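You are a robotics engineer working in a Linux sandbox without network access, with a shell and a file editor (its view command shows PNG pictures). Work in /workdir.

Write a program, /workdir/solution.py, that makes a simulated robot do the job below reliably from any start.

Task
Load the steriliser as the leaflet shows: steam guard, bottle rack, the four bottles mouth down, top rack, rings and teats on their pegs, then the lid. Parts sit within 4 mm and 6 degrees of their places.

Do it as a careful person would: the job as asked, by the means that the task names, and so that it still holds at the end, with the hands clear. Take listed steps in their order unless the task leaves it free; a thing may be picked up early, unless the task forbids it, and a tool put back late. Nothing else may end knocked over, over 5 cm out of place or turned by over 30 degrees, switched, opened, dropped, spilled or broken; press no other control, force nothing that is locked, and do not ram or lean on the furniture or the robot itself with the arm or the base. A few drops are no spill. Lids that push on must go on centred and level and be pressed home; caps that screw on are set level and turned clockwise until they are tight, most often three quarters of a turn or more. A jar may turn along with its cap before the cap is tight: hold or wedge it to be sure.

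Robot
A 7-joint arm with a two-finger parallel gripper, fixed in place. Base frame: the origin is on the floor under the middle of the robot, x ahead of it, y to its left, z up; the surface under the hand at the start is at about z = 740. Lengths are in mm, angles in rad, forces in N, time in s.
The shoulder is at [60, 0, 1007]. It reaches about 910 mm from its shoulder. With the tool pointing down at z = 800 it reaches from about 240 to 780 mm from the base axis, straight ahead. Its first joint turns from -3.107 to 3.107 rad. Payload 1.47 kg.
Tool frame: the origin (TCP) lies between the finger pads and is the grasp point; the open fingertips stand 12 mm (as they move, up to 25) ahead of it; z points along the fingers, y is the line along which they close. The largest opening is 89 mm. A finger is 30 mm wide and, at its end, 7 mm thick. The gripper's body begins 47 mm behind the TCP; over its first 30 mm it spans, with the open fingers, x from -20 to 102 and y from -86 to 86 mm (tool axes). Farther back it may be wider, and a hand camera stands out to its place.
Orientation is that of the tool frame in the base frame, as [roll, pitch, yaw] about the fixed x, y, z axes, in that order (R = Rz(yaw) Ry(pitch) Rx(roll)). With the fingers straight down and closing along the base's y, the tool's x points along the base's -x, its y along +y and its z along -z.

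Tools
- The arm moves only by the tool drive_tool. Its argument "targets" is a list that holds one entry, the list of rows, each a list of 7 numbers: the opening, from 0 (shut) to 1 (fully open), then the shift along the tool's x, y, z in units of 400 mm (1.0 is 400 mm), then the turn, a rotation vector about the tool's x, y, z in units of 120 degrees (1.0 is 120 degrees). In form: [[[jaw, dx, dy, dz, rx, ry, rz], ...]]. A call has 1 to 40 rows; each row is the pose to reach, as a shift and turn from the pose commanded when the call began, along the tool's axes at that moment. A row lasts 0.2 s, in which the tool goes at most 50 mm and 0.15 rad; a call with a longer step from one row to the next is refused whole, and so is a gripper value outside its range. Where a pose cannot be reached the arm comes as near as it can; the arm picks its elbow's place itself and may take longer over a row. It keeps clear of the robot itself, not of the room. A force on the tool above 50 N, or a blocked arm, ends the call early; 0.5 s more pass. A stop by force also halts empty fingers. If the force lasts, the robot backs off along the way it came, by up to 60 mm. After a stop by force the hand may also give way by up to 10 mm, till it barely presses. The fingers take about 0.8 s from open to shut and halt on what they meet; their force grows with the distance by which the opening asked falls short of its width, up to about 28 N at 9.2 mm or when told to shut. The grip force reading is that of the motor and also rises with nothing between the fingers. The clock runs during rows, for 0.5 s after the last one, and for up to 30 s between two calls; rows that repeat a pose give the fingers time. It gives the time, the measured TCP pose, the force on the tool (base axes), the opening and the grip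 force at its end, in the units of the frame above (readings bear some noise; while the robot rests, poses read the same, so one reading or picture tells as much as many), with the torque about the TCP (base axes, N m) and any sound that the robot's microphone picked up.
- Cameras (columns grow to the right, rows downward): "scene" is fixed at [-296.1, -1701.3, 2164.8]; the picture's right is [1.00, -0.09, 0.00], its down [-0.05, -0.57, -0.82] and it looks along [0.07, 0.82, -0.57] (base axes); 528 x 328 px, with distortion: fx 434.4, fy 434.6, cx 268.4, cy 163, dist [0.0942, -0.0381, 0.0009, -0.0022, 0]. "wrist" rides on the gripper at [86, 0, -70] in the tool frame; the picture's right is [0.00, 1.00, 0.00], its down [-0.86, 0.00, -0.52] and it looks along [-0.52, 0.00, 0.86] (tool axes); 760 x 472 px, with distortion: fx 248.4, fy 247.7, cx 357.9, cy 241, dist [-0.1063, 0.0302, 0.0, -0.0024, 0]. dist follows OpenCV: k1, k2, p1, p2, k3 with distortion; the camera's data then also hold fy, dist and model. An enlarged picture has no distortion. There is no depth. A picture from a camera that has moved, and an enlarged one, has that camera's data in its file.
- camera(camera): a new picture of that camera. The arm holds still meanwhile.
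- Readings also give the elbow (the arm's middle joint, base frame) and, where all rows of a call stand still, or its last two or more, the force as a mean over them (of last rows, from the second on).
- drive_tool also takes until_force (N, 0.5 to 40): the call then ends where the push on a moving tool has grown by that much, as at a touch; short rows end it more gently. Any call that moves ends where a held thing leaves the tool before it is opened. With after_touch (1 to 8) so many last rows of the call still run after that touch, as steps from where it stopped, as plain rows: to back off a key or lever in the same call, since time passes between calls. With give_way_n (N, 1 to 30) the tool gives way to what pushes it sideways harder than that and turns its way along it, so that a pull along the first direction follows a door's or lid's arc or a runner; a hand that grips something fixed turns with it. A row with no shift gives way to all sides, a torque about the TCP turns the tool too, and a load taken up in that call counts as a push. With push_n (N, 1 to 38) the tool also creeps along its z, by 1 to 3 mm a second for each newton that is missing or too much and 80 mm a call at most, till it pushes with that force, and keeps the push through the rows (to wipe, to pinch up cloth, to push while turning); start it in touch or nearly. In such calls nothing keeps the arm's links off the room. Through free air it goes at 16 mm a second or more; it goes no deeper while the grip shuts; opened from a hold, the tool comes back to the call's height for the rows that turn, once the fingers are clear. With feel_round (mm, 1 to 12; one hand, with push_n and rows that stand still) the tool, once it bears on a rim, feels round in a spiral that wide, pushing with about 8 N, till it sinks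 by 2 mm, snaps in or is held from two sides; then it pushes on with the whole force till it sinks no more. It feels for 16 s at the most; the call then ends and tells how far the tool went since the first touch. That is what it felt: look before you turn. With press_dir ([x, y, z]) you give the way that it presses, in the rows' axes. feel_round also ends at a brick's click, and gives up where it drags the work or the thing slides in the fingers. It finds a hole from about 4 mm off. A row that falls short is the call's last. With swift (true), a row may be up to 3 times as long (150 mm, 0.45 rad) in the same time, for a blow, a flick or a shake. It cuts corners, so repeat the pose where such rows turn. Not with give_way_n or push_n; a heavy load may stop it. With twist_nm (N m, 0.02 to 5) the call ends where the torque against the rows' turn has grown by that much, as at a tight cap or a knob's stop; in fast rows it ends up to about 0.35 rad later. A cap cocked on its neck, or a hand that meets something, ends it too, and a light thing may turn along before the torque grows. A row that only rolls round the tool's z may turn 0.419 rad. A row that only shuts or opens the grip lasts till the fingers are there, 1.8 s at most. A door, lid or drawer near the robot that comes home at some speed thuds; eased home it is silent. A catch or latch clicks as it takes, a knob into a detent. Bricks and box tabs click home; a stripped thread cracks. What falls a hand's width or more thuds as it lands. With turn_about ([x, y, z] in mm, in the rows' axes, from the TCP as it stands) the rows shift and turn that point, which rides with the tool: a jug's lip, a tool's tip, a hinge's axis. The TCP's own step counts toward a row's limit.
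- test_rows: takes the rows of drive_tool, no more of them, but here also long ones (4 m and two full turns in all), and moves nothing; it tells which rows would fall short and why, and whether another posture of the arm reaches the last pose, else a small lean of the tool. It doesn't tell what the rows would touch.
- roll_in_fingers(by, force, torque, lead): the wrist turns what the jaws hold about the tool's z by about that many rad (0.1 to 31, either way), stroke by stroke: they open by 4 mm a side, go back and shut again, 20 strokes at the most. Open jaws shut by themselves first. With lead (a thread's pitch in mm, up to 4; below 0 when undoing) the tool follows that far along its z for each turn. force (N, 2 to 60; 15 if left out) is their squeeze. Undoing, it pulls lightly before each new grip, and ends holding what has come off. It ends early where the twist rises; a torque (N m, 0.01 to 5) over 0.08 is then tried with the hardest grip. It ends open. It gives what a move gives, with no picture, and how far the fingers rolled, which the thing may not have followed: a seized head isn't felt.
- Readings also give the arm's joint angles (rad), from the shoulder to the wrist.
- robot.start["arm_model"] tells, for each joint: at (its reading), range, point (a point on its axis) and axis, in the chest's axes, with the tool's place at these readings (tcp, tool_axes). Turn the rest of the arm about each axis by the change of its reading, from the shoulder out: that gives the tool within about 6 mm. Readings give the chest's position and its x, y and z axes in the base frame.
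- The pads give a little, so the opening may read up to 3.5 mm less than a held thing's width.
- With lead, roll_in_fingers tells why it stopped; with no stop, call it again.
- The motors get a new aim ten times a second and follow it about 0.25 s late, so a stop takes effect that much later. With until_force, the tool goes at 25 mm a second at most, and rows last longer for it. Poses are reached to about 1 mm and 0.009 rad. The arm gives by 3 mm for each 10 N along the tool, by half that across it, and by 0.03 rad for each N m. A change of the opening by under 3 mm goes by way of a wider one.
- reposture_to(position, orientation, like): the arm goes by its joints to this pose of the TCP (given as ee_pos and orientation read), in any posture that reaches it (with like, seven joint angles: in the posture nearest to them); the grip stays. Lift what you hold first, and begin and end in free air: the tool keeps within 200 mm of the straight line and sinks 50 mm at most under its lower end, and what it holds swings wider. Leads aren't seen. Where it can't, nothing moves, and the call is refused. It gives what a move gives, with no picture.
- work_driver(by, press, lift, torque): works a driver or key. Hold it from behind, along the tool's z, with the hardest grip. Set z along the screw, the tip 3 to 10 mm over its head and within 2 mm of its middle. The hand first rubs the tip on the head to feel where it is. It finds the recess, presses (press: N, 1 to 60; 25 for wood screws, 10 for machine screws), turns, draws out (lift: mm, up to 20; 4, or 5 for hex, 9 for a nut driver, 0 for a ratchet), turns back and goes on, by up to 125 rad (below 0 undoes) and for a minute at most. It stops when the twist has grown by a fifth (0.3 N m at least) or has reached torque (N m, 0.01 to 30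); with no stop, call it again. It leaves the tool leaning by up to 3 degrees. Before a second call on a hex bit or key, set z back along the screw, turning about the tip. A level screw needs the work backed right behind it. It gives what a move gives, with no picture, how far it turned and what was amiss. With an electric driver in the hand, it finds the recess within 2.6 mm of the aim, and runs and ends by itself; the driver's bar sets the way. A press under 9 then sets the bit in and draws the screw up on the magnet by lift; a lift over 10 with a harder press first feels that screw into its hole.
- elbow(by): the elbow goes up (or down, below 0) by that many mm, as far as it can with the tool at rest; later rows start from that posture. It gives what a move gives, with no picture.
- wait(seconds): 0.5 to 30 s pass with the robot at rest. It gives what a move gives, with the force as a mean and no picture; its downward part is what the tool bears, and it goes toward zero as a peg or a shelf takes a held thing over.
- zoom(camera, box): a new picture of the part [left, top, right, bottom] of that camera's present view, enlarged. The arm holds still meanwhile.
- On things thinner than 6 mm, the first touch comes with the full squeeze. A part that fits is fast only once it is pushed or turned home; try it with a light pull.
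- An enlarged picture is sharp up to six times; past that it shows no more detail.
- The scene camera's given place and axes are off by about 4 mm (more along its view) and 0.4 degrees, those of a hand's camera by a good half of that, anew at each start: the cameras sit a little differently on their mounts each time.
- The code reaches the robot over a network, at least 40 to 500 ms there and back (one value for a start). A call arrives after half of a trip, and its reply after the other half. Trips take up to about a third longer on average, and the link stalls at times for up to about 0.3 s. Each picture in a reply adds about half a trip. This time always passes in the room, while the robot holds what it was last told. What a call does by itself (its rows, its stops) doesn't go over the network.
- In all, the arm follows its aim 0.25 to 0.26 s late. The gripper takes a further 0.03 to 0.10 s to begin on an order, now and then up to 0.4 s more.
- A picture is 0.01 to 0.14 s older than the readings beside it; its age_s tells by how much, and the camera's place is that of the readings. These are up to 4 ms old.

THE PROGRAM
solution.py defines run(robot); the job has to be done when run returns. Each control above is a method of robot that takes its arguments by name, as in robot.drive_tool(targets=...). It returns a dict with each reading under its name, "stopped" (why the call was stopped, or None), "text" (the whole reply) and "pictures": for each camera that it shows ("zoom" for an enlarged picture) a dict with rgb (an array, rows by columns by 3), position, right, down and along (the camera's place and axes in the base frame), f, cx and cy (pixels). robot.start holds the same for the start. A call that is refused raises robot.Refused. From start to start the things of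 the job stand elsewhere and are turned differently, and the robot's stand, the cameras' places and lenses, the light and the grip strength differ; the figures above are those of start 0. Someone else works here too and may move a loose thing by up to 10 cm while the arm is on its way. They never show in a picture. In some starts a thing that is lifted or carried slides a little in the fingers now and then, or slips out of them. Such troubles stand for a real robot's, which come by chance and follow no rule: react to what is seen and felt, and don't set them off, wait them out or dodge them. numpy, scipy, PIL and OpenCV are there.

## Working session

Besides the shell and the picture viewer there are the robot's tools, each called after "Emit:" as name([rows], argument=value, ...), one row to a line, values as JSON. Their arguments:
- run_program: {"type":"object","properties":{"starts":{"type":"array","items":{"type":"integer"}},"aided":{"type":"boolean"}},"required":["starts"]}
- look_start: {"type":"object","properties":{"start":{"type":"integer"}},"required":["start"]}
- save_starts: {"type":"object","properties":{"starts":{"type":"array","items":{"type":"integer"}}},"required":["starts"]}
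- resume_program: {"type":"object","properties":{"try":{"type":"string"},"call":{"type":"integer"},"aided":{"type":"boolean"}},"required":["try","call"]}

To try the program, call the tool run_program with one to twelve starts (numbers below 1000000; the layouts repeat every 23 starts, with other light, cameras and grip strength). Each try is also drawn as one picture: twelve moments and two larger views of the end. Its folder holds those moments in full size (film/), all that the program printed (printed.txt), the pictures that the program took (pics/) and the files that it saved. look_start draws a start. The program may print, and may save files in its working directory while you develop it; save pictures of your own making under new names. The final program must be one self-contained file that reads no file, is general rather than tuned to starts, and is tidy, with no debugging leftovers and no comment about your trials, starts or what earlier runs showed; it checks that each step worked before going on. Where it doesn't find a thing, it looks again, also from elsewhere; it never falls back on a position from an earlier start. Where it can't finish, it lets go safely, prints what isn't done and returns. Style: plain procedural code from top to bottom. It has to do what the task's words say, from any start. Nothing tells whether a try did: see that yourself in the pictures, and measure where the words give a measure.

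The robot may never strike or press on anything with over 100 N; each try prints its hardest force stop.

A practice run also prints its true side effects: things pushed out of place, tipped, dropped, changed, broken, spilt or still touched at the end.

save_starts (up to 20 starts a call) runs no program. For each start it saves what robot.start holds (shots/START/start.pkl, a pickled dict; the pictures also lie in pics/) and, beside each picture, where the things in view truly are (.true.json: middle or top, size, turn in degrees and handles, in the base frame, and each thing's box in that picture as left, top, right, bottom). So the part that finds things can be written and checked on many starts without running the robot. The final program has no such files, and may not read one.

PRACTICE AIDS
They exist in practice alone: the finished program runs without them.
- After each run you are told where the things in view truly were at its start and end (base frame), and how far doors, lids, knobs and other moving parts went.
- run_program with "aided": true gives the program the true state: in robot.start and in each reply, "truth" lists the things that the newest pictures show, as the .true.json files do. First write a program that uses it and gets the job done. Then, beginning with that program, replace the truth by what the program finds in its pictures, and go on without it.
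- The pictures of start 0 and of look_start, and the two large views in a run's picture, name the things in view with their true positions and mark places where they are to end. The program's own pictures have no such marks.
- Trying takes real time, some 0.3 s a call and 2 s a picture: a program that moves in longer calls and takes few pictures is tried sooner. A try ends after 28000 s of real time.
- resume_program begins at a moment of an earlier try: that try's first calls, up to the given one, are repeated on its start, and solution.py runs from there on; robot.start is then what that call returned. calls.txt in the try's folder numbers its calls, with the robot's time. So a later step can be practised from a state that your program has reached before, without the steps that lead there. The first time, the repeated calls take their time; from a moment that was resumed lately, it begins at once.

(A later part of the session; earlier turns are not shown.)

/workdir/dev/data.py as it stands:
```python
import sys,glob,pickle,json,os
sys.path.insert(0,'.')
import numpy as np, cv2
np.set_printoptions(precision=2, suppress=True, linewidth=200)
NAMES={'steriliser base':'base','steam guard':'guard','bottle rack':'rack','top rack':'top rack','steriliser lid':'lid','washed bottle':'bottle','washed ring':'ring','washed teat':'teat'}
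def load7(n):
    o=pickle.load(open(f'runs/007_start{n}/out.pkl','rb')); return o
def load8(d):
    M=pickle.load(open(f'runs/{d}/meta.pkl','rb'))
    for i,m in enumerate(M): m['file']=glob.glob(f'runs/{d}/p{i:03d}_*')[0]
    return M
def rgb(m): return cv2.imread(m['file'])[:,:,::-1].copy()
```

```bash
cd /workdir && cat src/c_see.py src/d_find.py src/e_survey.py
```

```text
# ---------------------------------------------------------------- pictures

# Rims inside a thing's outline: +1 where the inside looks more like the thing, -1 where less,
# 0 where it may be either.
RIMS = {
    'base': [(circle(31.45, 50.5), 0)],
    'bottle': [(circle(23.8, 111), 1), (circle(17.8, 5), -1)],
    'ring': [(circle(12.8, 21), 0)],
    'top rack': [(block(6.55, 0.1, 34.2), 0)],
    'lid': [(block(82.8, 12.5, 0), -1), (SHAPE['lid'][2], 0)],
    'draining tray': [(peg, 0) for peg in SHAPE['draining tray'][1:]],
}


def view_of(shot):
    view = shift(*shot['position'])
    axes = np.column_stack([shot['right'], shot['down'], shot['along']])
    view[:3, :3] = Rotation.from_matrix(axes).as_matrix()
    return view


def zoom_box(job, points):
    """The part of the hand camera's plain picture that holds these points."""
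    lens = job['robot'].start['pictures']['wrist']
    size = np.array(lens['rgb'].shape[1::-1], float)
    if points is None:
        return [0, 0, int(size[0]), int(size[1])]
    local = carry(np.linalg.inv(tool_pose(job) @ job['mount']), points)
    rays = np.clip(local[:, :2] / np.maximum(local[:, 2:], 20), -1.6, 1.6)
    spread = (rays ** 2).sum(1, keepdims=True)
    bend = 1 + lens['dist'][0] * spread + lens['dist'][1] * spread ** 2
    pixels = np.clip(rays * bend * lens['f'] + [lens['cx'], lens['cy']], 0, size)
    half = size / 2 * np.clip(((np.ptp(pixels, axis=0) * 1.15 + 40) / size).max(), 1 / 6, 1)
    middle = np.clip((pixels.min(0) + pixels.max(0)) / 2, half, size - half)
    return [int(edge) for edge in np.r_[middle - half, middle + half]]


def make_picture(job, shot, tool, opening):
    """A shot with its place and a mask of what the hand leaves clear."""
    job['mounts'].append(np.linalg.inv(tool) @ view_of(shot))
    job['mount'] = np.mean(job['mounts'], axis=0)
    picture = {'rgb': cv2.GaussianBlur(shot['rgb'].astype(np.float32), (0, 0), 0.7),
               'view': blend(view_of(shot), tool @ job['mount'], 0.5),
               'f': shot['f'], 'centre': (shot['cx'], shot['cy'])}
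    picture['tool'] = picture['view'] @ np.linalg.inv(job['mount'])
    picture['clear'] = np.zeros(shot['rgb'].shape[:2], np.uint8)
    picture['clear'][3:-3, 3:-3] = 1
    for piece in hand_pieces(opening):
        cover(job, picture, picture['clear'], carry(picture['tool'], piece))
    return picture


def take_picture(job, points=None):
    """An undistorted picture from the hand at rest, enlarged round these points."""
    rest(job)
    shot = job['robot'].zoom(camera='wrist', box=zoom_box(job, points))['pictures']['zoom']
    return make_picture(job, shot, tool_pose(job), job['reading']['opening'])


def project(job, picture, points, skew=None):
    view = picture['view'] @ (job['skew'] if skew is None else skew)
    local = (np.asarray(points) - view[:3, 3]) @ view[:3, :3]
    return local[..., :2] / np.maximum(local[..., 2:], 5) * picture['f'] + picture['centre']


def cover(job, picture, mask, points):
    """Clear the part of a mask that a convex piece covers."""
    pixels = np.clip(project(job, picture, points), -20000, 20000).astype(np.int32)
    cv2.fillConvexPoly(mask, cv2.convexHull(pixels), 0)


def read(image, pixels, outside=0):
    pixels = np.clip(pixels, -9, 30000).astype(np.float32)
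    return cv2.remap(image, pixels[..., 0], pixels[..., 1], cv2.INTER_LINEAR, borderValue=outside)


def hand_pieces(opening):
    """Convex pieces that hold all of the hand that its camera sees."""
    inner, tip, pieces = opening / 2, lead(opening), []
    for low, high in (((-16, inner - 1, tip - 40), (16, inner + 8.5, tip + 1.5)),
                      ((-16, inner, tip - 50), (16, inner + 15, tip - 9)),
                      ((-19, inner - 2, -60), (19, inner + 24, tip - 32)),
                      ((-19, 8, -75), (19, inner + 45, tip - 52))):
        pieces += [corners(low, high), corners(low, high) * [1, -1, 1]]
    return pieces + [corners((-38, -70, -75), (38, 70, -50))]


def likeness(kind, rgb):
    """How much each colour is like that of this kind; pale things go by their darkest channel."""
    logs = 100 * np.log(np.maximum(rgb, 0) + 2)
    red, blue = logs[..., 0] - logs[..., 1], logs[..., 2] - logs[..., 1]
    if kind in ('rack', 'top rack', 'knob'):
        return np.interp(-red, (0, 25, 65), (0, 0.2, 1))
    if kind == 'guard':
        return np.interp(red - np.maximum(blue, -1.4 * red) / 2, (0, 40, 100), (0, 0.35, 1))
    if kind == 'ring':
        return np.interp(blue + 1.3 * red, (10, 70), (0, 1))
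    if kind == 'teat':
        return np.exp(-((red - 5) / 12) ** 2 - (np.maximum(abs(blue + 24) - 4, 0) / 10) ** 2)
    if kind.endswith('tray'):
        return np.clip((blue - red + 20) / 30, 0, 1)
    return logs.min(-1) / (60 if kind in ('base', 'leaflet') else 25)


# ---------------------------------------------------------------- measuring by edges


def outline(job, picture, kind, pose):
    """Points of a thing that lie on its edges in this picture, with outward normals and signs."""
    pieces, clear = [(piece, 1) for piece in SHAPE[kind]], picture['clear']
    hulls, found = [], []
    for piece, sign in pieces + RIMS.get(kind, []):
        pixels = project(job, picture, carry(pose, piece)).astype(np.float32)
        order = cv2.convexHull(pixels, returnPoints=False).ravel()
        order = np.r_[order, order[0]]
        hulls.append(pixels[order])
        marks = np.r_[0, np.cumsum(np.linalg.norm(np.diff(pixels[order], axis=0), axis=1) + 1e-6)]
        along = np.arange(0.5, marks[-1], max(3.0, marks[-1] / 240))
        side = np.searchsorted(marks, along) - 1
        share = ((along - marks[side]) / np.diff(marks)[side])[:, None]
        first, second = order[side], order[side + 1]
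        normals = (pixels[second] - pixels[first])[:, ::-1] * [1, -1] / np.diff(marks)[side, None]
        found.append(np.c_[piece[first] * (1 - share) + piece[second] * share, normals,
                           np.full(len(side), sign), np.full(len(side), len(found) < len(pieces))])
    found = np.vstack(found)
    if len(found) == 0:
        return found[:, :3], found[:, 3:5], found[:, 5]
    pixels, bare = project(job, picture, carry(pose, found[:, :3])), np.ones_like(clear)
    for hull in hulls[:len(pieces)]:
        cv2.fillConvexPoly(bare, np.clip(hull * 8, -1e6, 1e6).astype(np.int32), 0, shift=3)
    keep = (read(bare, (pixels + 2 * found[:, 3:5])[None])[0] > 0) | (found[:, 6] == 0)
    keep &= read(clear, pixels[None] + np.array([-3, 0, 3])[:, None, None] * found[:, 3:5]).all(0)
    return found[keep, :3], found[keep, 3:5], found[keep, 5]


def find_edges(job, picture, kind, pose, reach):
    """For each visible point of the outline, the best edge within `reach` pixels across it."""
    points, normals, signs = outline(job, picture, kind, pose)
    if len(points) == 0:
        return points, normals, normals, np.zeros(0, bool)
    pixels = project(job, picture, carry(pose, points))
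    steps = np.arange(-2 * int(reach + 4), 2 * int(reach + 4) + 1) / 2
    lines = pixels[:, None] + steps[:, None] * normals[:, None]
    beside = (normals[:, ::-1] * [1, -1])[:, None]
    colours = np.mean([read(picture['rgb'], lines + step * beside) for step in (-1.5, 0, 1.5)], 0)
    like = likeness(kind, colours / job['cast'])
    jump = np.linalg.norm(colours[:, 8:-4] - colours[:, 4:-8], axis=2) / (colours.mean((1, 2))[:, None] + 20)
    fall = (like[:, :-12] - like[:, 12:]) * signs[:, None]
    fall[signs == 0] = 1
    score = np.sqrt(jump) * np.clip(fall, 0, 0.6) * (1 - 0.4 * (steps[6:-6] / (reach + 2)) ** 2)
    peak = (jump[:, 1:-1] >= jump[:, :-2]) & (jump[:, 1:-1] > jump[:, 2:])
    score = score[:, 1:-1] * peak * read(picture['clear'], lines)[:, 7:-7] * (jump[:, 1:-1] > 0.035) * (fall[:, 1:-1] > 0.12)
    rows, best = np.arange(len(points)), score.argmax(1)
    before, at, after = (jump[rows, best + k] for k in range(3))
    offset = steps[7:-7][best] + np.clip((after - before) / (4 * (2 * at - before - after) + 1e-9), -0.25, 0.25)
    return points, normals, pixels + offset[:, None] * normals, score.max(1) > 0


def nudge(values):
    return shift(*values[:3]) @ turn(*values[3:])


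def fit(job, pictures, kind, pose, spread, reach, pivot=0.0, skew_spread=(0,) * 6):
    """Move a thing's pose, and with `skew_spread` the camera's, until its edges lie on those seen.

    `spread` tells how far each may go along and about its own axes, turning at height `pivot`;
    `reach` is how far off the edges may be at first. Gives the pose, the share of the visible
    outline that agrees with it, and the camera's skew.
    """
    spread = np.r_[spread, skew_spread].astype(float)
    free, values, middle = np.flatnonzero(spread), np.zeros(12), carry(pose, (0, 0, HEIGHT[kind] / 2))
    scales = [picture['f'] / np.linalg.norm(picture['view'][:3, 3] - middle) for picture in pictures]

    def poses(values):
        return pose @ shift(z=pivot) @ nudge(values[:6]) @ shift(z=-pivot), job['skew'] @ nudge(values[6:])

    def misses(values, edges):
        moved, skew = poses(values)
        return np.concatenate([((project(job, picture, carry(moved, points), skew) - seen) * normals).sum(1)
                               for picture, (points, normals, seen, _) in zip(pictures, edges)])

    for stage in reach * np.array([1, 0.6, 0.35, 0.2, 0.1, 0, 0]):
        moved, skew = poses(values)
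        reaches = [np.clip(stage * scale, 2.5, 60) for scale in scales]
        edges = [find_edges(dict(job, skew=skew), picture, kind, moved, pixels)
                 for picture, pixels in zip(pictures, reaches)]
        good = np.concatenate([edge[3] for edge in edges])
        if good.sum() < 12:
            return pose, 0.0, job['skew']
        widths = np.concatenate([np.full(len(edge[3]), pixels) for edge, pixels in zip(edges, reaches)])
        for narrowing in (1.5, 3, 4):
            miss = misses(values, edges)
            slope = np.column_stack([misses(values + 0.01 * np.eye(12)[k], edges) - miss for k in free]) / 0.01
            weights = good / (1 + (miss * narrowing / widths) ** 2) ** 2 / widths ** 2
            values[free] -= np.linalg.solve(slope.T * weights @ slope + np.diag(spread[free] ** -2.0),
                                            slope.T * weights @ miss + values[free] / spread[free] ** 2)
    near = np.concatenate([np.full(len(edge[3]), max(1.5, 0.7 * scale)) for edge, scale in zip(edges, scales)])
    moved, skew = poses(values)
    return moved, np.mean(good & (abs(misses(values, edges)) < near)), skew


# ---------------------------------------------------------------- finding things

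# The plainest level outline of each kind, how far to either side of it the colours are compared,
# and the turn after which it looks the same.
CONTOURS = {
    'leaflet': (np.array([[-218, 20, 6], [-210, 0, 6], [210, 0, 6], [218, 20, 6]]), 10, 360),
    'rack tray': (oblong(175, 185, 13, 6), 10, 180),
    'draining tray': (oblong(160, 130, 14, 6), 10, 180),
    'base': (block(90, 18, 50), 6, 90),
    'lid': (block(85.8, 15, 173), 7, 90),
    'rack': (block(75, 16, 6), 6, 90),
    'top rack': (block(75, 16, 6), 6, 90),
    'bottle': (circle(24.5, 112), 5, 0),
    'guard': (circle(30, 6), 6, 0),
    'ring': (circle(23, 14), 6, 0),
    'teat': (circle(13, 10), 6, 0),
}


def steepness(picture, points):
    rays = picture['view'][:3, 3] - points
    return rays[..., 2] / np.linalg.norm(rays, axis=-1)


def sweep(job, pictures, kind, middle, half, count):
    """The `count` upright poses within `half` of `middle` at which a kind's contour shows best."""
    contour, band, period = CONTOURS[kind]
    cell = band / 2
    rim = int((np.hypot(contour[:, 0], contour[:, 1]).max() + band) / cell) + 1
    span = cell * np.arange(-int(half / cell) - rim, int(half / cell) + rim + 1)
    plane = np.dstack([*np.meshgrid(middle[0] + span, middle[1] + span),
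                       np.full((len(span),) * 2, middle[2] + contour[0, 2])])
    total, views = 0.0, 0.0
    for picture in pictures:
        pixels = project(job, picture, plane)
        weight = read(picture['clear'], pixels) * steepness(picture, plane) ** 6
        total, views = total + weight * likeness(kind, read(picture['rgb'], pixels) / job['cast']), views + weight
    like = np.where(views > 0, total / (views + 1e-9), np.nan).astype(np.float32)
    loop = contour[:, :2] if kind == 'leaflet' else np.vstack([contour, contour[:1]])[:, :2]
    marks = np.r_[0, np.cumsum(np.linalg.norm(np.diff(loop, axis=0), axis=1))]
    along = np.linspace(0.015, 0.985, 24) * marks[-1]
    points, ahead = (np.column_stack([np.interp(along + step, marks, loop[:, k]) for k in (0, 1)])
                     for step in (0, 1))
    normals = (ahead - points)[:, ::-1] * [1, -1]
    size, yaws, scores = len(span) - 2 * rim, np.arange(0, period + 1e-3, 4.5), []
    for yaw in yaws:
        sides = [rim + np.round((points + way * band * normals) @ turn(z=yaw)[:2, :2].T / cell).astype(int)
                 for way in (-1, 1)]
        inner, outer = (np.array([like[j:j + size, i:i + size] for i, j in side]) for side in sides)
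        falls = np.clip(inner - outer, -0.3, 0.6)
        falls[np.isnan(falls)] = 0
        scores.append(falls.mean(0) - 0.4 * falls.std(0))
    best = cv2.GaussianBlur(np.max(scores, 0), (0, 0), 0.7)
    rows, columns = np.nonzero((best == cv2.dilate(best, np.ones((13, 13)))) & (best > 0.02))
    return [(best[j, i], shift(*plane[j + rim, i + rim, :2], middle[2])
             @ turn(z=yaws[np.argmax([score[j, i] for score in scores])]))
            for _, j, i in sorted(zip(-best[rows, columns], rows, columns))[:count]]


# ---------------------------------------------------------------- taking stock

FURNITURE = ('rack tray', 'draining tray', 'base', 'leaflet')
LOOSE = ('lid', 'rack', 'top rack', 'bottle', 'guard', 'ring', 'teat')


def skin(thing):
    return carry(thing['pose'], np.vstack(SHAPE[thing['kind']]))


def screened(job, picture, thing):
    """The picture with whatever stands in front of a thing masked out."""
    clear, foot = picture['clear'].copy(), thing['pose'][:3, 3]
    for other in job['things']:
        if other is thing or other['kind'] == 'leaflet' or other is job['held'] and other['kind'] == 'lid':
            continue
        pose = picture['tool'] @ job['grip'] if other is job['held'] else other['pose']
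        for piece in SHAPE[other['kind']][other['kind'] in TRAYS:]:
            points = carry(pose, piece)
            way = points.mean(0) - foot
            beside = np.hypot(*way[:2]) > 15
            in_front = way[:2] @ (picture['view'][:2, 3] - foot[:2]) > 0 if beside else pose[2, 3] > foot[2]
            if other is job['held'] or in_front and points[:, 2].max() > foot[2] + 3:
                cover(job, picture, clear, points)
    return dict(picture, clear=clear)


def in_sight(job, picture, thing):
    """The share of a thing that the picture shows."""
    return read(picture['clear'], project(job, picture, skin(thing))[None]).mean()


def best_views(job, pictures, thing, count=3):
    """The pictures that show a thing best: whole, large and from above."""
    middle = carry(thing['pose'], (0, 0, HEIGHT[thing['kind']] / 2))

    def worth(picture):
        return in_sight(job, picture, thing) ** 2 * steepness(picture, middle) ** 2

    return [screened(job, picture, thing) for picture in sorted(pictures, key=worth)[-count:]]


def floor_under(job, pose):
    """The height of the counter or tray under a pose."""
    for thing in job['things']:
        if thing['kind'] in TRAYS:
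            inside = abs((np.linalg.inv(thing['pose']) @ pose)[:2, 3]) < SHAPE[thing['kind']][0].max(0)[:2]
            if inside.all():
                return TABLE + 4
    return TABLE


def measure_standing(job, pictures, thing, reach):
    """The pose of a thing that stands on the counter or a tray, and how well it shows there."""
    kind, pose = thing['kind'], thing['pose'].copy()
    pose[2, 3] = TABLE if kind in FURNITURE else floor_under(job, pose)
    spread = (reach, reach, 0, 0, 0, reach / 2 if CONTOURS[kind][2] else 0)
    return fit(job, best_views(job, pictures, thing), kind, pose, spread, reach)[:2]


def post_shows(job, pictures, pose):
    """How plainly the tall post that tells the bottle rack from the top rack stands at a pose."""
    points = carry(pose, [(0, 0, z) for z in range(90, 140, 5)])
    pixels = [project(job, picture, points)[None] for picture in pictures]
    colours = np.vstack([read(picture['rgb'], spots)[read(picture['clear'], spots) > 0]
                         for picture, spots in zip(pictures, pixels)])
    return likeness('rack', colours / job['cast']).sum() / max(len(colours), 1)


def find(job, pictures, kind):
    """Add the things of a kind that are not yet known, as far as the pictures show them."""
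    missing = len(SEATS[kind][1]) if kind in SEATS else 1
    missing -= sum(thing['kind'] == kind for thing in job['things'])
    if not missing:
        return
    found = []
    for score, pose in sweep(job, pictures, kind, (400, 130, TABLE + 2), 680, missing + 3):
        facing = abs(wrap(yaw_of(pose) + 90 - bearing(job, pose)[0])) < 90
        if kind == 'leaflet' and not facing:
            continue
        if kind == 'draining tray' and not facing:
            pose = pose @ turn(z=180)
        pose, quality = measure_standing(job, pictures, {'kind': kind, 'pose': pose}, 10)
        if score + quality > 0.7:
            found.append((score + quality + (2 * post_shows(job, pictures, pose) if kind == 'rack' else 0), pose))
    trays = [thing for thing in job['things'] if thing['kind'] in TRAYS]
    for _, pose in sorted(found, key=lambda choice: -choice[0]):
        room = box_points((-190, 20, 2), (190, 140, 2), 20) if kind == 'leaflet' else circle(5, 5)
        taken = sunk(relief(job, trays if kind in LOOSE else ()), carry(pose, room)) > 0
        if missing and not taken:
            job['things'].append({'kind': kind, 'pose': pose, 'seat': None})
            missing -= 1


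def look_from(job, direction, out, z, lean):
    """A wide picture from high up, with the hand this far out in this direction."""
    job['jaw'] = WIDEST
    keep_posture(job)
    travel(job, station(job, direction, out, z, lean))
    return take_picture(job)


def balance_white(job, pictures):
    """Take the colour cast from the base's white top."""
    spots = carry(one(job, 'base')['pose'], circle(55, 50.5))
    colours = np.vstack([read(picture['rgb'] * picture['clear'][..., None], project(job, picture, spots)[None])[0]
                         for picture in pictures])
    colours = colours[(colours.min(1) > 40) & (colours.max(1) < 245)]
    if len(colours):
        job['cast'] = np.median(colours / colours[:, 1:2], axis=0)


def move_thing(job, thing, pose):
    """Note where a thing is; what is loaded goes along with the base."""
    for other in job['things']:
        if thing['kind'] == 'base' and other['seat'] is not None:
            other['pose'] = pose @ np.linalg.inv(thing['pose']) @ other['pose']
    thing['pose'] = pose


def forget(job, thing):
    job['things'] = [other for other in job['things'] if other is not thing]


def loose(job, kind):
    return [thing for thing in job['things'] if thing['kind'] == kind and thing['seat'] is None]


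def review(job, pictures, kinds):
    """Keep the things of these kinds that still show where they were, and find the others."""
    for kind in kinds:
        gone = []
        for thing in loose(job, kind):
            pose, quality = measure_standing(job, pictures, thing, 8)
            if quality > 0.5:
                move_thing(job, thing, pose)
            else:
                gone.append(thing)
                forget(job, thing)
        find(job, pictures, kind)
        if gone and kind in FURNITURE:
            found = one(job, kind) or gone[0]
            turned = wrap(yaw_of(found['pose']) - yaw_of(gone[0]['pose']))
            forget(job, found)
            job['things'].append(gone[0])
            move_thing(job, gone[0], found['pose'] @ turn(z=wrap(turned, 90) - turned if kind == 'base' else 0))


def take_stock(job):
    """Look over the whole counter, from other places each time, and note where everything is."""
    job['rounds'] += 1
    swing = wrap(13 * (job['rounds'] - 1), 32)
    pictures = [look_from(job, direction + swing, 330, 1150, 33) for direction in (-45, -10, 25, 60, 90)]
    review(job, pictures, FURNITURE[:3])
    if not one(job, 'base'):
        return
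    if job['rounds'] == 1:
        balance_white(job, pictures)
    directions = [bearing(job, thing['pose'])[0] for thing in job['things'] if thing['kind'] in FURNITURE[:3]]
    for direction in sorted([*directions, min(directions) - 18], reverse=True):
        pictures.append(look_from(job, direction - abs(swing) / 2, 620, 1130, 30))
    if not job['calibrated']:
        review(job, pictures, ('leaflet', *LOOSE[:4]))
        job['calibrated'] = calibrate(job)
    review(job, pictures, (*TRAYS, 'leaflet', *LOOSE))


def calibrate(job):
    """Find how the camera truly sits on the hand by looking at the base from several sides."""
    base, pictures = one(job, 'base'), []
    heights = cv2.dilate(relief(job), disc(25))
    for swing, lean, distance in ((0, 31, 380), (75, 20, 270), (-75, 20, 270), (0, 0, 250), (0, 45, 280)):
        for back in range(distance, 420, 30):
            pose = (shift(*carry(base['pose'], (0, 0, 50))) @ attitude(bearing(job, base['pose'])[0] + swing, lean)
                    @ shift(*-CAMERA[:3, 3] - back * CAMERA[:3, 2]))
            if sunk(heights, carry(pose, hand_points(WIDEST))) < -10 and arm_is_free(job, heights, pose):
                keep_posture(job)
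                travel(job, pose)
                pictures.append(screened(job, take_picture(job, skin(base)), base))
                break
    pose, quality, skew = fit(job, pictures, 'base', base['pose'], (5, 5, 1, 0, 0, 3), 10,
                              skew_spread=(4, 4, 5, 0.5, 0.5, 0.5))
    if quality > 0.6:
        base['pose'], job['skew'] = pose, skew
    return quality > 0.6
```

```bash
cd /workdir && cat src/f_work.py src/t_dev.py; ls dev runs; cat dev/rv.py dev/brief.sh
```

```text
# ---------------------------------------------------------------- handling the parts


def look_at(job, thing, spread, reach):
    """Measure a thing in an enlarged picture; gives its pose and how well it shows there."""
    picture = screened(job, take_picture(job, skin(thing)), thing)
    return fit(job, [picture], thing['kind'], thing['pose'], spread, reach)[:2]


def still_there(job, thing, reach):
    """Look at a standing thing again and note exactly where it is; False if it is gone."""
    spin = reach / 2 if thing['kind'] in SQUARE else 0
    pose, quality = look_at(job, thing, (reach, reach, 1, 0, 0, spin), reach)
    if quality > 0.45:
        move_thing(job, thing, pose)
    return quality > 0.45


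def holding(job):
    """Whether the fingers stand as far apart as the held part is wide."""
    return abs(job['reading']['opening'] - GRIP[job['held']['kind']][0]) < 4


def measure_held(job):
    """See how the part sits in the fingers, where it may have slid; False if it is not there."""
    thing, kind = job['held'], job['held']['kind']
    thing['pose'] = tool_pose(job) @ job['grip']
    picture, best = take_picture(job, skin(thing)), 0.4
    spread = (4, 4, 4, 5, 5, 3) if kind in SQUARE else (4, 1, 4, 1, 6, 0)
    expected = picture['tool'] @ job['grip']
    for slide in (0, 5, 10, 15):
        pose, quality, _ = fit(job, [picture], kind, shift(z=-slide) @ expected, spread, 6, pivot=GRIP[kind][1] + 8)
        if quality > best:
            job['grip'], best = np.linalg.inv(picture['tool']) @ pose, quality + 0.04
        if best > 0.95:
            break
    return holding(job)


def let_go(job):
    """Open the fingers a little and draw them up clear of the part."""
    thing, (width, lowest, _) = job['held'], GRIP[job['held']['kind']]
    thing['pose'], job['held'] = tool_pose(job) @ job['grip'], None
    set_jaw(job, width + 9)
    follow(job, [shift(z=HEIGHT[thing['kind']] - lowest + 15) @ tool_pose(job)], 10)
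    job['jaw'] = WIDEST


def take(job, thing, pose):
    """Grip a standing part from this tool pose and lift it; False if that fails."""
    kind, hold = thing['kind'], np.linalg.inv(thing['pose']) @ pose
    _, lowest, opening = GRIP[kind]
    over = shift(z=HEIGHT[kind] - lowest + 8)
    job['jaw'] = WIDEST
    if travel(job, shift(z=40) @ over @ pose) or not still_there(job, thing, 10):
        return False
    job['jaw'] = opening
    if travel_down(job, over @ thing['pose'] @ hold) or not still_there(job, thing, 6):
        return False
    settle(job, over @ thing['pose'] @ hold)
    if follow(job, [thing['pose'] @ hold], 4, until_force=4) or not still_there(job, thing, 4):
        follow(job, [over @ tool_pose(job)], 10)
        return False
    settle(job, thing['pose'] @ hold)
    set_jaw(job, 0)
    rest(job)
    job['held'], job['grip'] = thing, np.linalg.inv(tool_pose(job)) @ thing['pose']
    job['grip'][1, 3] = 0
    lift = shift(z=max(25, sunk(relief(job), carry(thing['pose'], load_points(kind))) + 12))
    if holding(job) and not follow(job, [lift @ tool_pose(job)], 10) and measure_held(job):
        return True
    let_go(job)
    return False


def travel_down(job, goal):
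    return follow(job, [goal], 20)


def height_over(job, place):
    return (tool_pose(job) @ job['grip'])[2, 3] - place[2, 3]


def lower(job, place):
    """Let the held part down by feel until it bears, to just under this place at most."""
    goal = place @ np.linalg.inv(job['grip'])
    touch = height_over(job, place) > 16 and follow(job, [shift(z=8) @ goal], 4, until_force=4)
    if not touch:
        follow(job, [shift(z=-3) @ goal], 1.5, until_force=4)
    return height_over(job, place)


def feel_in(job):
    """Let the held part feel its way off a rim and down."""
    down = -tool_pose(job)[2, :3]
    job['reading'] = job['robot'].drive_tool(targets=[[[0.0] * 7] * 2], push_n=8, feel_round=3,
                                             press_dir=down.tolist())
    rest(job)


def find_stack(job, kind):
    """Look at the part of the steriliser that guides this kind; False if it is not in its place."""
    guide = one(job, 'top rack' if kind in ('ring', 'teat') else 'base')
    pose, quality = look_at(job, guide, (8, 8, 0.3, 0, 0, 4), 8)
    if quality < 0.4:
        return False
    change = pose @ np.linalg.inv(guide['pose'])
    if guide['kind'] == 'base' or gap(pose, guide['pose']) > 2.5 or abs(yaw_of(change)) > 2:
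        move_thing(job, one(job, 'base'), change @ one(job, 'base')['pose'])
    guide['pose'] = pose
    return True


def lookout(job, kind, goal):
    """A pose over a seat from which the camera sees past the held part to the steriliser."""
    above = shift(z=SEATS[kind][2] + 30) @ goal
    asides = [(-40, 170), (-40, -170), (-110, 0)] if kind in SQUARE else []
    views = [raised(job, shift(*carry(turn(z=yaw_of(goal)), (x, y, 0))) @ above) for x, y in asides]
    return min((view for view in views if arm_is_free(job, relief(job), view)),
               key=lambda view: gap(view, tool_pose(job)), default=above)


def put(job, thing, seat):
    """Carry the held part to its seat and set it in; False if it does not get there."""
    kind = thing['kind']
    bearer, entry = one(job, SEATS[kind][0]), SEATS[kind][2]
    for attempt in range(3):
        place = bearer['pose'] @ seat
        goal = seat_stance(job, maps_round(job, thing, place), kind, place, np.linalg.inv(job['grip']))[1]
        if goal is None:
            return False
        place = np.linalg.inv(bearer['pose']) @ goal @ job['grip']
        if kind != 'lid' and (travel(job, lookout(job, kind, goal)) or not find_stack(job, kind)):
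            return False
        place = bearer['pose'] @ place
        if travel(job, shift(z=entry + 12) @ place @ np.linalg.inv(job['grip'])) or not measure_held(job):
            return False
        goal = shift(z=entry + 4) @ place @ np.linalg.inv(job['grip'])
        follow(job, [goal], 10)
        settle(job, goal, job['grip'][:3, 3], 0.4)
        if 2 < lower(job, place) < 26 and holding(job) and kind in ('guard', *SQUARE):
            feel_in(job)
        if not holding(job):
            return False
        if height_over(job, place) < 2:
            return True
        follow(job, [shift(z=entry + 12 - height_over(job, place)) @ tool_pose(job)], 10)
        if not measure_held(job):
            return False
    return False


def put_back(job, thing, place):
    """Stand the held part where it was taken from."""
    hold = np.linalg.inv(job['grip'])
    goal = seat_stance(job, maps_round(job, thing, place), thing['kind'], place, hold)[1]
    goal = place @ hold if goal is None else goal
    if not travel(job, raised(job, goal)):
        lower(job, goal @ job['grip'])


def check_seat(job, thing, seat):
    """Whether a part that was let go sits in its seat; None if it does not show near there."""
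    kind, place = thing['kind'], one(job, SEATS[thing['kind']][0])['pose'] @ seat
    view = (shift(*carry(thing['pose'], (0, 0, HEIGHT[kind]))) @ attitude(yaw_of(tool_pose(job)), 31 if kind == 'guard' else 10)
            @ shift(*-CAMERA[:3, 3] - 200 * CAMERA[:3, 2]))
    if solve_arm(job, raised(job, view)) is not None:
        travel(job, raised(job, view))
    picture, spin = screened(job, take_picture(job, skin(thing)), thing), 2 if kind in SQUARE else 0
    level = shift(*thing['pose'][:2, 3], place[2, 3]) @ turn(z=yaw_of(thing['pose']))
    level, quality, _ = fit(job, [picture], kind, level, (4, 4, 0, 0, 0, spin), 6)
    tilted, better, _ = fit(job, [picture], kind, thing['pose'], (4, 4, 3, 3, 3, spin), 6)
    if max(quality, better) < 0.35:
        return None
    thing['pose'] = tilted if better > quality + 0.1 else level
    miss = np.linalg.inv(place) @ thing['pose']
    return np.linalg.norm(miss[:3, 3]) < 3.5 and tilt_of(miss) < 4 and (not spin or abs(wrap(yaw_of(miss), 90)) < 4)


def load(job, kind, seat):
    """Bring one part of a kind to this seat; False if the counter needs another look."""
    choices = loose(job, kind)
    for attempt in range(3):
        place = one(job, SEATS[kind][0])['pose'] @ seat
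        plans = ((thing, plan_pick(job, thing, place)) for thing in choices)
        thing, pose = next((plan for plan in plans if plan[1] is not None), (None, None))
        if thing is None:
            return False
        keep_posture(job)
        origin = thing['pose']
        if not take(job, thing, pose):
            return False
        arrived = put(job, thing, seat)
        if not arrived and holding(job):
            put_back(job, thing, origin)
        let_go(job)
        seated = check_seat(job, thing, seat) if arrived else None
        if seated is None:
            return False
        if seated:
            thing['seat'] = seat
            return True
        choices = [thing]
    return False


def all_known(job):
    return len(job['things']) == len(FURNITURE) + sum(len(seats) for _, seats, _ in SEATS.values())


def run(robot):
    start = robot.start
    chest = shift(*start['chest position'])
    chest[:3, :3] = np.array(start['chest axes']).T
    job = {'robot': robot, 'reading': start, 'arm': start['arm_model'], 'chest': chest,
           'shoulder': carry(chest, start['arm_model']['point'][0]), 'jaw': WIDEST, 'held': None,
           'grip': None, 'things': [], 'skew': np.eye(4), 'cast': np.ones(3), 'rounds': 0, 'calibrated': False}
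    job['mount'] = np.linalg.inv(tool_pose(job)) @ view_of(start['pictures']['wrist'])
    job['mounts'] = [job['mount']]
    straighten_arm(job)
    for _ in range(3):
        take_stock(job)
        if all_known(job):
            break
    for kind, (_, seats, _) in SEATS.items():
        for seat in seats:
            for attempt in range(3):
                if load(job, kind, seat):
                    break
                take_stock(job)
            else:
                print('Not done:', kind)
                return


# ================================================================ dev logging (not in the final file)
import pickle, time, traceback
np.set_printoptions(precision=1, suppress=True, linewidth=200)
NAMES={'steriliser base':'base','steam guard':'guard','bottle rack':'rack','top rack':'top rack','steriliser lid':'lid','washed bottle':'bottle','washed ring':'ring','washed teat':'teat'}
LOG=[]; META=[]; DEV={}; TRUTH=[]
def log(*a):
    j=DEV.get('job'); LOG.append('%4.0f #%-3d p%-3d '%(j['reading']['time_s'] if j else 0,DEV.get('n',0),len(META)-1)+' '.join(str(x) for x in a))
class Spy:
    def __init__(s,robot): s.r=robot; s.start=robot.start; s.Refused=robot.Refused
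    def __getattr__(s,name):
        def call(**k):
            r=getattr(s.r,name)(**k); DEV['n']=DEV.get('n',0)+1; DEV['truth']=r.get('truth')
            if r.get('stopped') and 'as much as was asked' not in r['stopped']: log('STOP',name,r['stopped'][:230])
            t=r.get('text','')
            for w in ('thud','click','crack','heard','sound','short','left the'):
                if w in t and name!='zoom': log('TEXT',name,t[max(0,t.find(w)-100):t.find(w)+100].replace('\n',' ')); break
            return r
        return call
_make_picture=make_picture
def make_picture(job,shot,tool,opening):
    DEV['job']=job; pic=dict(shot); pic.pop('rgb')
    import inspect; tag=inspect.stack()[2].function
    META.append(dict(tag=tag,pic=pic,tool=tool,opening=opening,truth=DEV.get('truth'),grip=job['grip'] if job['held'] else None,held=job['held']['kind'] if job['held'] else None,n=DEV.get('n'),
                     things=[dict(t) for t in job['things']],skew=job['skew'],cast=job['cast'],mount=job['mount'],joints=job['reading'].get('joint angles')))
    p=_make_picture(job,shot,tool,opening); p['i']=len(META)-1; return p
def truth_near(kind,pose):
    c=carry(pose,(0,0,HEIGHT[kind]/2)); T=[t for t in DEV.get('truth') or [] if NAMES.get(t['name'])==kind]
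    if not T: return ''
    t=min(T,key=lambda t:np.linalg.norm(t['centre']-c)); return 'true%s tilt %s'%(np.array(t['centre'])-c,t['tilt'])
_fit=fit
def fit(job,pictures,kind,pose,spread,reach,*a,**k):
    r=_fit(job,pictures,kind,pose,spread,reach,*a,**k)
    import inspect; st=[f.function for f in inspect.stack()[1:4]]
    if 'find' not in st and not (st[0]=='measure_held' and r[1]<0.6 and np.linalg.norm(pose[:3,3]-(pictures[0]['tool']@job['grip'])[:3,3])>3):
        d=np.linalg.inv(pose)@r[0]; log('  fit',kind,st[1],'q%.2f'%r[1],'d',r[0][:3,3]-pose[:3,3],turn_of(d),truth_near(kind,r[0]) if len(pictures)==1 else '')
    return r
def traced(name):
    f=globals().get(name)
    if f is None: return
    def g(job,*a,**k):
        th=[x for x in a if isinstance(x,dict) and 'kind' in x]; d=(th[0]['kind']+str(th[0]['pose'][:3,3])) if th else ''
        log('>',name,d); r=f(job,*a,**k); log('<',name,r if not isinstance(r,np.ndarray) else r[:3,3],'F',job['reading'].get('wrist_force'),'op',job['reading'].get('opening')); return r
    globals()[name]=g
for _n in ('take_stock','calibrate','take','put','lower','let_go','put_back','check_seat','set_upright','feel_in','straighten_arm'): traced(_n)
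_run=run
def run(robot):
    try: _run(Spy(robot))
    except Exception: log(traceback.format_exc()); print(traceback.format_exc()[-600:])
    finally:
        open('log.txt','w').write('\n'.join(LOG)+'\n'); pickle.dump(META,open('meta.pkl','wb')); pickle.dump({k:v for k,v in robot.start.items()},open('start.pkl','wb'))
dev:
brief.sh
cal0.py
col.py
data.py
dim2.py
dims.py
events.py
he0.npy
kin.py
lib0.py
lib1.py
mont.py
moves.py
ortho.py
ov.py
p2.py
plantest.py
rv.py
sheet.py
t1.py
t2.py
t3.py
t4.py
t5.py
t6.py
t7.py
t8.py
t9.py
tsurvey.py
vis.py

runs:
003_start0
004_start0
005_start0
006_start0
007_start0
007_start1
007_start10
007_start11
007_start2
007_start3
007_start4
007_start5
007_start6
007_start7
007_start8
007_start9
008_start0
008_start1
008_start2
008_start4
009_start13
010_start3
010_start5
010_start6
010_start7
011_start10
011_start11
011_start12
011_start13
011_start8
011_start9
012_start11
013_start10
013_start14
013_start15
013_start16
013_start17
013_start18
from vis import *
def loadrun(d):
    d=glob.glob('runs/'+d+'*')[0] if not os.path.isdir('runs/'+d) else 'runs/'+d
    M=pickle.load(open(d+'/meta.pkl','rb')); F=sorted(glob.glob(d+'/pics/*_zoom.png'),key=lambda f:int(os.path.basename(f).split('_')[0]))
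    assert len(F)>=len(M),(len(F),len(M))
    s=pickle.load(open(d+'/start.pkl','rb'))
    for m,f in zip(M,F[len(F)-len(M):]): m['file']=f; m['start']=s
    return M
def jobat(M,i):
    m=M[i]; s=m['start']; chest=shift(*s['chest position']); chest[:3,:3]=np.array(s['chest axes']).T
    th=[dict(t) for t in m['things']]
    job=dict(robot=types.SimpleNamespace(start=s),reading=dict(ee_pos=m['tool'][:3,3],orientation=Rotation.from_matrix(m['tool'][:3,:3]).as_euler('xyz'),opening=m['opening']),arm=s['arm_model'],chest=chest,shoulder=carry(chest,s['arm_model']['point'][0]),jaw=m['opening'],held=None,grip=m['grip'],things=th,skew=m['skew'],cast=m['cast'],mount=m['mount'],mounts=[m['mount']]*(i+1))
    if m['held']: job['held']=min([t for t in th if t['kind']==m['held'] and t['seat'] is None],key=lambda t:min(gap(t['pose'],x['tool']) for x in M[max(0,i-4):i+1] if x['held']))
    return job
def picat(job,M,i): m=M[i]; return make_picture(job,dict(m['pic'],rgb=rgb(m)),m['tool'],m['opening'])
def label(im,t): cv2.putText(im,str(t),(8,28),0,0.9,(0,255,255),2); return im
if __name__=='__main__':
    ims=[]
    for a in sys.argv[1:]:
        p=a.split(':'); M=loadrun(p[0])
        for i in p[1].split(','):
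            i=int(i); job=jobat(M,i); pic=picat(job,M,i)
            if len(p)>2:
                T=[t for t in job['things'] if t['kind']==p[2]]
                if job['held'] and job['held']['kind']==p[2]: ims.append(label(draw(job,pic,p[2],pic['tool']@job['grip'],gain=1.3),i)); continue
                t=min(T,key=lambda t:np.linalg.norm(project(job,pic,t['pose'][:3,3])-[380,236])); ims.append(label(draw(job,screened(job,pic,t),p[2],t['pose'],gain=1.3),i))
            else: ims.append(label(np.clip(pic['rgb'][:,:,::-1]*1.3,0,255).astype(np.uint8).copy(),i))
    sheet(ims,min(3,len(ims)),600)
#!/bin/bash
# show the lines around troubles
for d in "$@"; do echo "== $d"; grep -v " review \|let_go\|> lower" runs/$d/log.txt | grep -v "straighten_arm\|short by\|^--" | grep -B${B:-2} "False\|None F.*op [0-7]\|check_seat None\|STOP\|TEXT\|Traceback\|> take_stock" | grep -v "^--\|< take_stock\|calibrate" | tail -n +2 | cut -c1-${W:-135} | head -${N:-14}; done
```

```bash
cd /workdir && export OMP_NUM_THREADS=1 && cat dev/vis.py | head -40; tail -30 runs/013_start10/log.txt | cut -c1-160; echo; tail -30 runs/013_start16/log.txt | cut -c1-160; ls runs/013_start10 runs/013_start10/film
```

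```text
from data import *
import types
S=types.ModuleType('S')
exec(compile(''.join(open('src/'+f).read() for f in sorted(os.listdir('src')) if f[0] in 'abcdefg'),'core','exec'),S.__dict__)
globals().update({k:v for k,v in S.__dict__.items() if not k.startswith('__')})
def tthings(tr):
    out=[]
    for t in tr or []:
        if t['name'] in NAMES:
            k=NAMES[t['name']]; c=t['centre']
            out.append(dict(kind=k,pose=shift(c[0],c[1],t['foot_top_z'][0])@turn(z=t['yaw']),tilt=t['tilt'],centre=np.array(c)))
    return out
def mkjob(n,wide):
    s=pickle.load(open(f'shots/{n}/start.pkl','rb')); chest=shift(*s['chest position']); chest[:3,:3]=np.array(s['chest axes']).T
    job=dict(robot=types.SimpleNamespace(start=s),reading=s,arm=s['arm_model'],chest=chest,shoulder=carry(chest,s['arm_model']['point'][0]),jaw=WIDEST,held=None,grip=None,things=[],skew=np.eye(4),table=740.)
    job['mount']=np.linalg.inv(tool_pose(job))@view_of(s['pictures']['wrist']); job['mounts']=[job['mount']]
    w=wide[450:465,300:420].reshape(-1,3).mean(0); job['cast']=(w/w[1]).astype(np.float32)
    return job
def pic8(job,m): return make_picture(job,dict(m['pic'],rgb=rgb(m)),m['tool'],m['opening'])
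def draw(job,pic,kind,pose,hidden=(),gain=1.5,im=None):
    clear=pic['clear']
    if im is None:
        im=np.clip(pic['rgb'][:,:,::-1]*gain,0,255).astype(np.uint8).copy()
        cv2.drawContours(im,cv2.findContours(clear,cv2.RETR_LIST,1)[0],-1,(255,128,0),1)
    P,N,Q,good=find_edges(job,pic,kind,pose,2.5)
    if len(P):
        uv=project(job,pic,carry(pose,P))
        for p,q,g in zip(uv,Q,good): cv2.circle(im,(int(p[0]*8),int(p[1]*8)),10,(0,255,0) if g and np.linalg.norm(p-q)<1.5 else (0,0,255),-1,cv2.LINE_AA,3)
    return im
def sheet(ims,cols,w,name='view/a.png'):
    ims=[cv2.resize(i,(w,int(w*473/760)),interpolation=cv2.INTER_AREA) for i in ims]
    while len(ims)%cols: ims.append(ims[0]*0)
    cv2.imwrite(name,np.vstack([np.hstack(ims[i:i+cols]) for i in range(0,len(ims),cols)]))
def cal8(n,M):
    job=mkjob(n,rgb(M[1])); [pic8(job,m) for m in M[:5]]; C=[m for m in M if m['tag']=='cal']; B=[t for t in tthings(C[0]['truth']) if t['kind']=='base'][0]
    pose,q,job['skew']=fit(job,[pic8(job,m) for m in C],'base',B['pose']@shift(2,2,0),(5,5,1,0,0,3),10,skew_spread=(4,4,5,.5,.5,.5))
    return job,pose,q,B['pose']
def pic7(job,p): return make_picture(job,p,tool_pose(dict(reading=p['reading'])),88.8)
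 838 #574 p131   fit teat review q0.86 d [-0.8 -0.1  0. ] [0. 0. 0.] 
 838 #574 p131 < take_stock None F [0.4, 0.1, 0.2] op 88.3
 838 #574 p131 > take_stock 
 860 #589 p136   fit rack tray review q0.90 d [0.  0.6 0. ] [ 0.   0.  -0.1] 
 860 #589 p136   fit draining tray review q0.86 d [-0.2 -0.4  0. ] [0.  0.  0.1] 
 860 #589 p136   fit base review q0.93 d [0.1 0.  0. ] [ 0.   0.  -0.1] 
 878 #601 p140   fit rack tray review q0.86 d [ 0.1 -0.4  0. ] [0. 0. 0.] 
 878 #601 p140   fit draining tray review q0.83 d [0.3 0.1 0. ] [ 0.  0. -0.] 
 878 #601 p140   fit leaflet review q0.95 d [ 0.3 -0.1  0. ] [0.  0.  0.2] 
 878 #601 p140   fit lid review q0.79 d [ 0.4 -0.1  0. ] [0.  0.  0.1] 
 878 #601 p140   fit ring review q0.94 d [ 0.1 -0.   0. ] [0. 0. 0.] 
 878 #601 p140   fit teat review q1.00 d [0.2 0.2 0. ] [0. 0. 0.] 
 878 #601 p140   fit teat review q0.77 d [-0.1  0.2  0. ] [0. 0. 0.] 
 878 #601 p140   fit teat review q0.75 d [-0.4 -0.5  0. ] [0. 0. 0.] 
 878 #601 p140   fit teat review q0.77 d [-0.2 -0.8  0. ] [0. 0. 0.] 
 878 #601 p140 < take_stock None F [1.3, 0.5, 0.6] op 88.3
 878 #601 p140 > take_stock 
 900 #616 p145   fit rack tray review q0.84 d [-0.1  0.   0. ] [ 0.  0. -0.] 
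 900 #616 p145   fit draining tray review q0.89 d [-0.2  0.   0. ] [0. 0. 0.] 
 900 #616 p145   fit base review q0.95 d [-0.1 -0.1  0. ] [0.  0.  0.1] 
 918 #628 p149   fit rack tray review q0.84 d [-0. -0.  0.] [ 0.  0. -0.] 
 918 #628 p149   fit draining tray review q0.80 d [0.  0.2 0. ] [ 0.  0. -0.] 
 918 #628 p149   fit leaflet review q0.96 d [0.3 0.2 0. ] [ 0.   0.  -0.3] 
 918 #628 p149   fit lid review q0.82 d [-0.1  0.1  0. ] [ 0.   0.  -0.3] 
 918 #628 p149   fit ring review q0.92 d [-0.1 -0.   0. ] [0. 0. 0.] 
 918 #628 p149   fit teat review q1.00 d [-0.  -0.4  0. ] [0. 0. 0.] 
 918 #628 p149   fit teat review q0.85 d [ 0.3 -0.3  0. ] [0. 0. 0.] 
 918 #628 p149   fit teat review q0.71 d [-0.1  0.7  0. ] [0. 0. 0.] 
 918 #628 p149   fit teat review q0.84 d [-0.8  0.6  0. ] [0. 0. 0.] 
 918 #628 p149 < take_stock None F [0.5, -0.1, -0.1] op 88.3

 530 #419 p92    fit teat review q0.74 d [0.8 1.6 0. ] [0. 0. 0.] 
 530 #419 p92  < take_stock None F [-0.2, 0.0, -0.4] op 89.1
 530 #419 p92  > take_stock 
 550 #434 p97    fit rack tray review q0.81 d [0.5 0.4 0. ] [ 0.  0. -0.] 
 550 #434 p97    fit draining tray review q0.91 d [-0.2 -0.1  0. ] [ 0.  0. -0.] 
 550 #434 p97    fit base review q0.93 d [-0.1 -0.3  0. ] [ 0.   0.  -0.2] 
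 566 #446 p101   fit rack tray review q0.83 d [-0.2 -0.3  0. ] [ 0.   0.  -0.1] 
 566 #446 p101   fit draining tray review q0.91 d [-0.  0.  0.] [0. 0. 0.] 
 566 #446 p101   fit leaflet review q0.68 d [-0.1 -0.   0. ] [ 0.   0.  -0.1] 
 566 #446 p101   fit lid review q0.82 d [ 0.2 -0.1  0. ] [0.  0.  0.1] 
 566 #446 p101   fit ring review q0.89 d [-0.3 -0.1  0. ] [0. 0. 0.] 
 566 #446 p101   fit teat review q0.72 d [ 0.9 -0.7  0. ] [0. 0. 0.] 
 566 #446 p101   fit teat review q0.71 d [0.1 0.5 0. ] [0. 0. 0.] 
 566 #446 p101   fit teat review q0.96 d [0.3 0.4 0. ] [0. 0. 0.] 
 566 #446 p101   fit teat review q0.75 d [-2.3 -0.1  0. ] [0. 0. 0.] 
 566 #446 p101 < take_stock None F [-0.1, 0.4, -0.2] op 89.1
 566 #446 p101 > take_stock 
 584 #461 p106   fit rack tray review q0.83 d [-0.1 -0.   0. ] [0.  0.  0.1] 
 584 #461 p106   fit draining tray review q0.93 d [ 0.2 -0.1  0. ] [ 0.  0. -0.] 
 584 #461 p106   fit base review q1.00 d [0.2 0.6 0. ] [0.  0.  0.2] 
 601 #473 p110   fit rack tray review q0.84 d [-0.6  0.   0. ] [0. 0. 0.] 
 601 #473 p110   fit draining tray review q0.89 d [-0.   0.2  0. ] [0.  0.  0.1] 
 601 #473 p110   fit leaflet review q0.69 d [0.2 0.2 0. ] [ 0.  0. -0.] 
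 601 #473 p110   fit lid review q0.78 d [-0.5 -0.2  0. ] [0.  0.  0.1] 
 601 #473 p110   fit ring review q0.89 d [-0.   0.2  0. ] [0. 0. 0.] 
 601 #473 p110   fit teat review q0.75 d [ 0.1 -0.8  0. ] [0. 0. 0.] 
 601 #473 p110   fit teat review q0.75 d [ 0.1 -0.3  0. ] [0. 0. 0.] 
 601 #473 p110   fit teat review q0.94 d [ 0.1 -0.2  0. ] [0. 0. 0.] 
 601 #473 p110   fit teat review q0.82 d [3.5 1.6 0. ] [0. 0. 0.] 
 601 #473 p110 < take_stock None F [0.2, 0.0, 0.2] op 89.1
runs/013_start10:
calls.txt
film
film.png
log.txt
meta.pkl
pics
printed.txt
solution.py
start.pkl

runs/013_start10/film:
00_0s.png
01_45s.png
02_81s.png
03_125s.png
04_179s.png
05_229s.png
06_318s.png
07_394s.png
08_541s.png
09_743s.png
10_825s.png
11_919s.png
```

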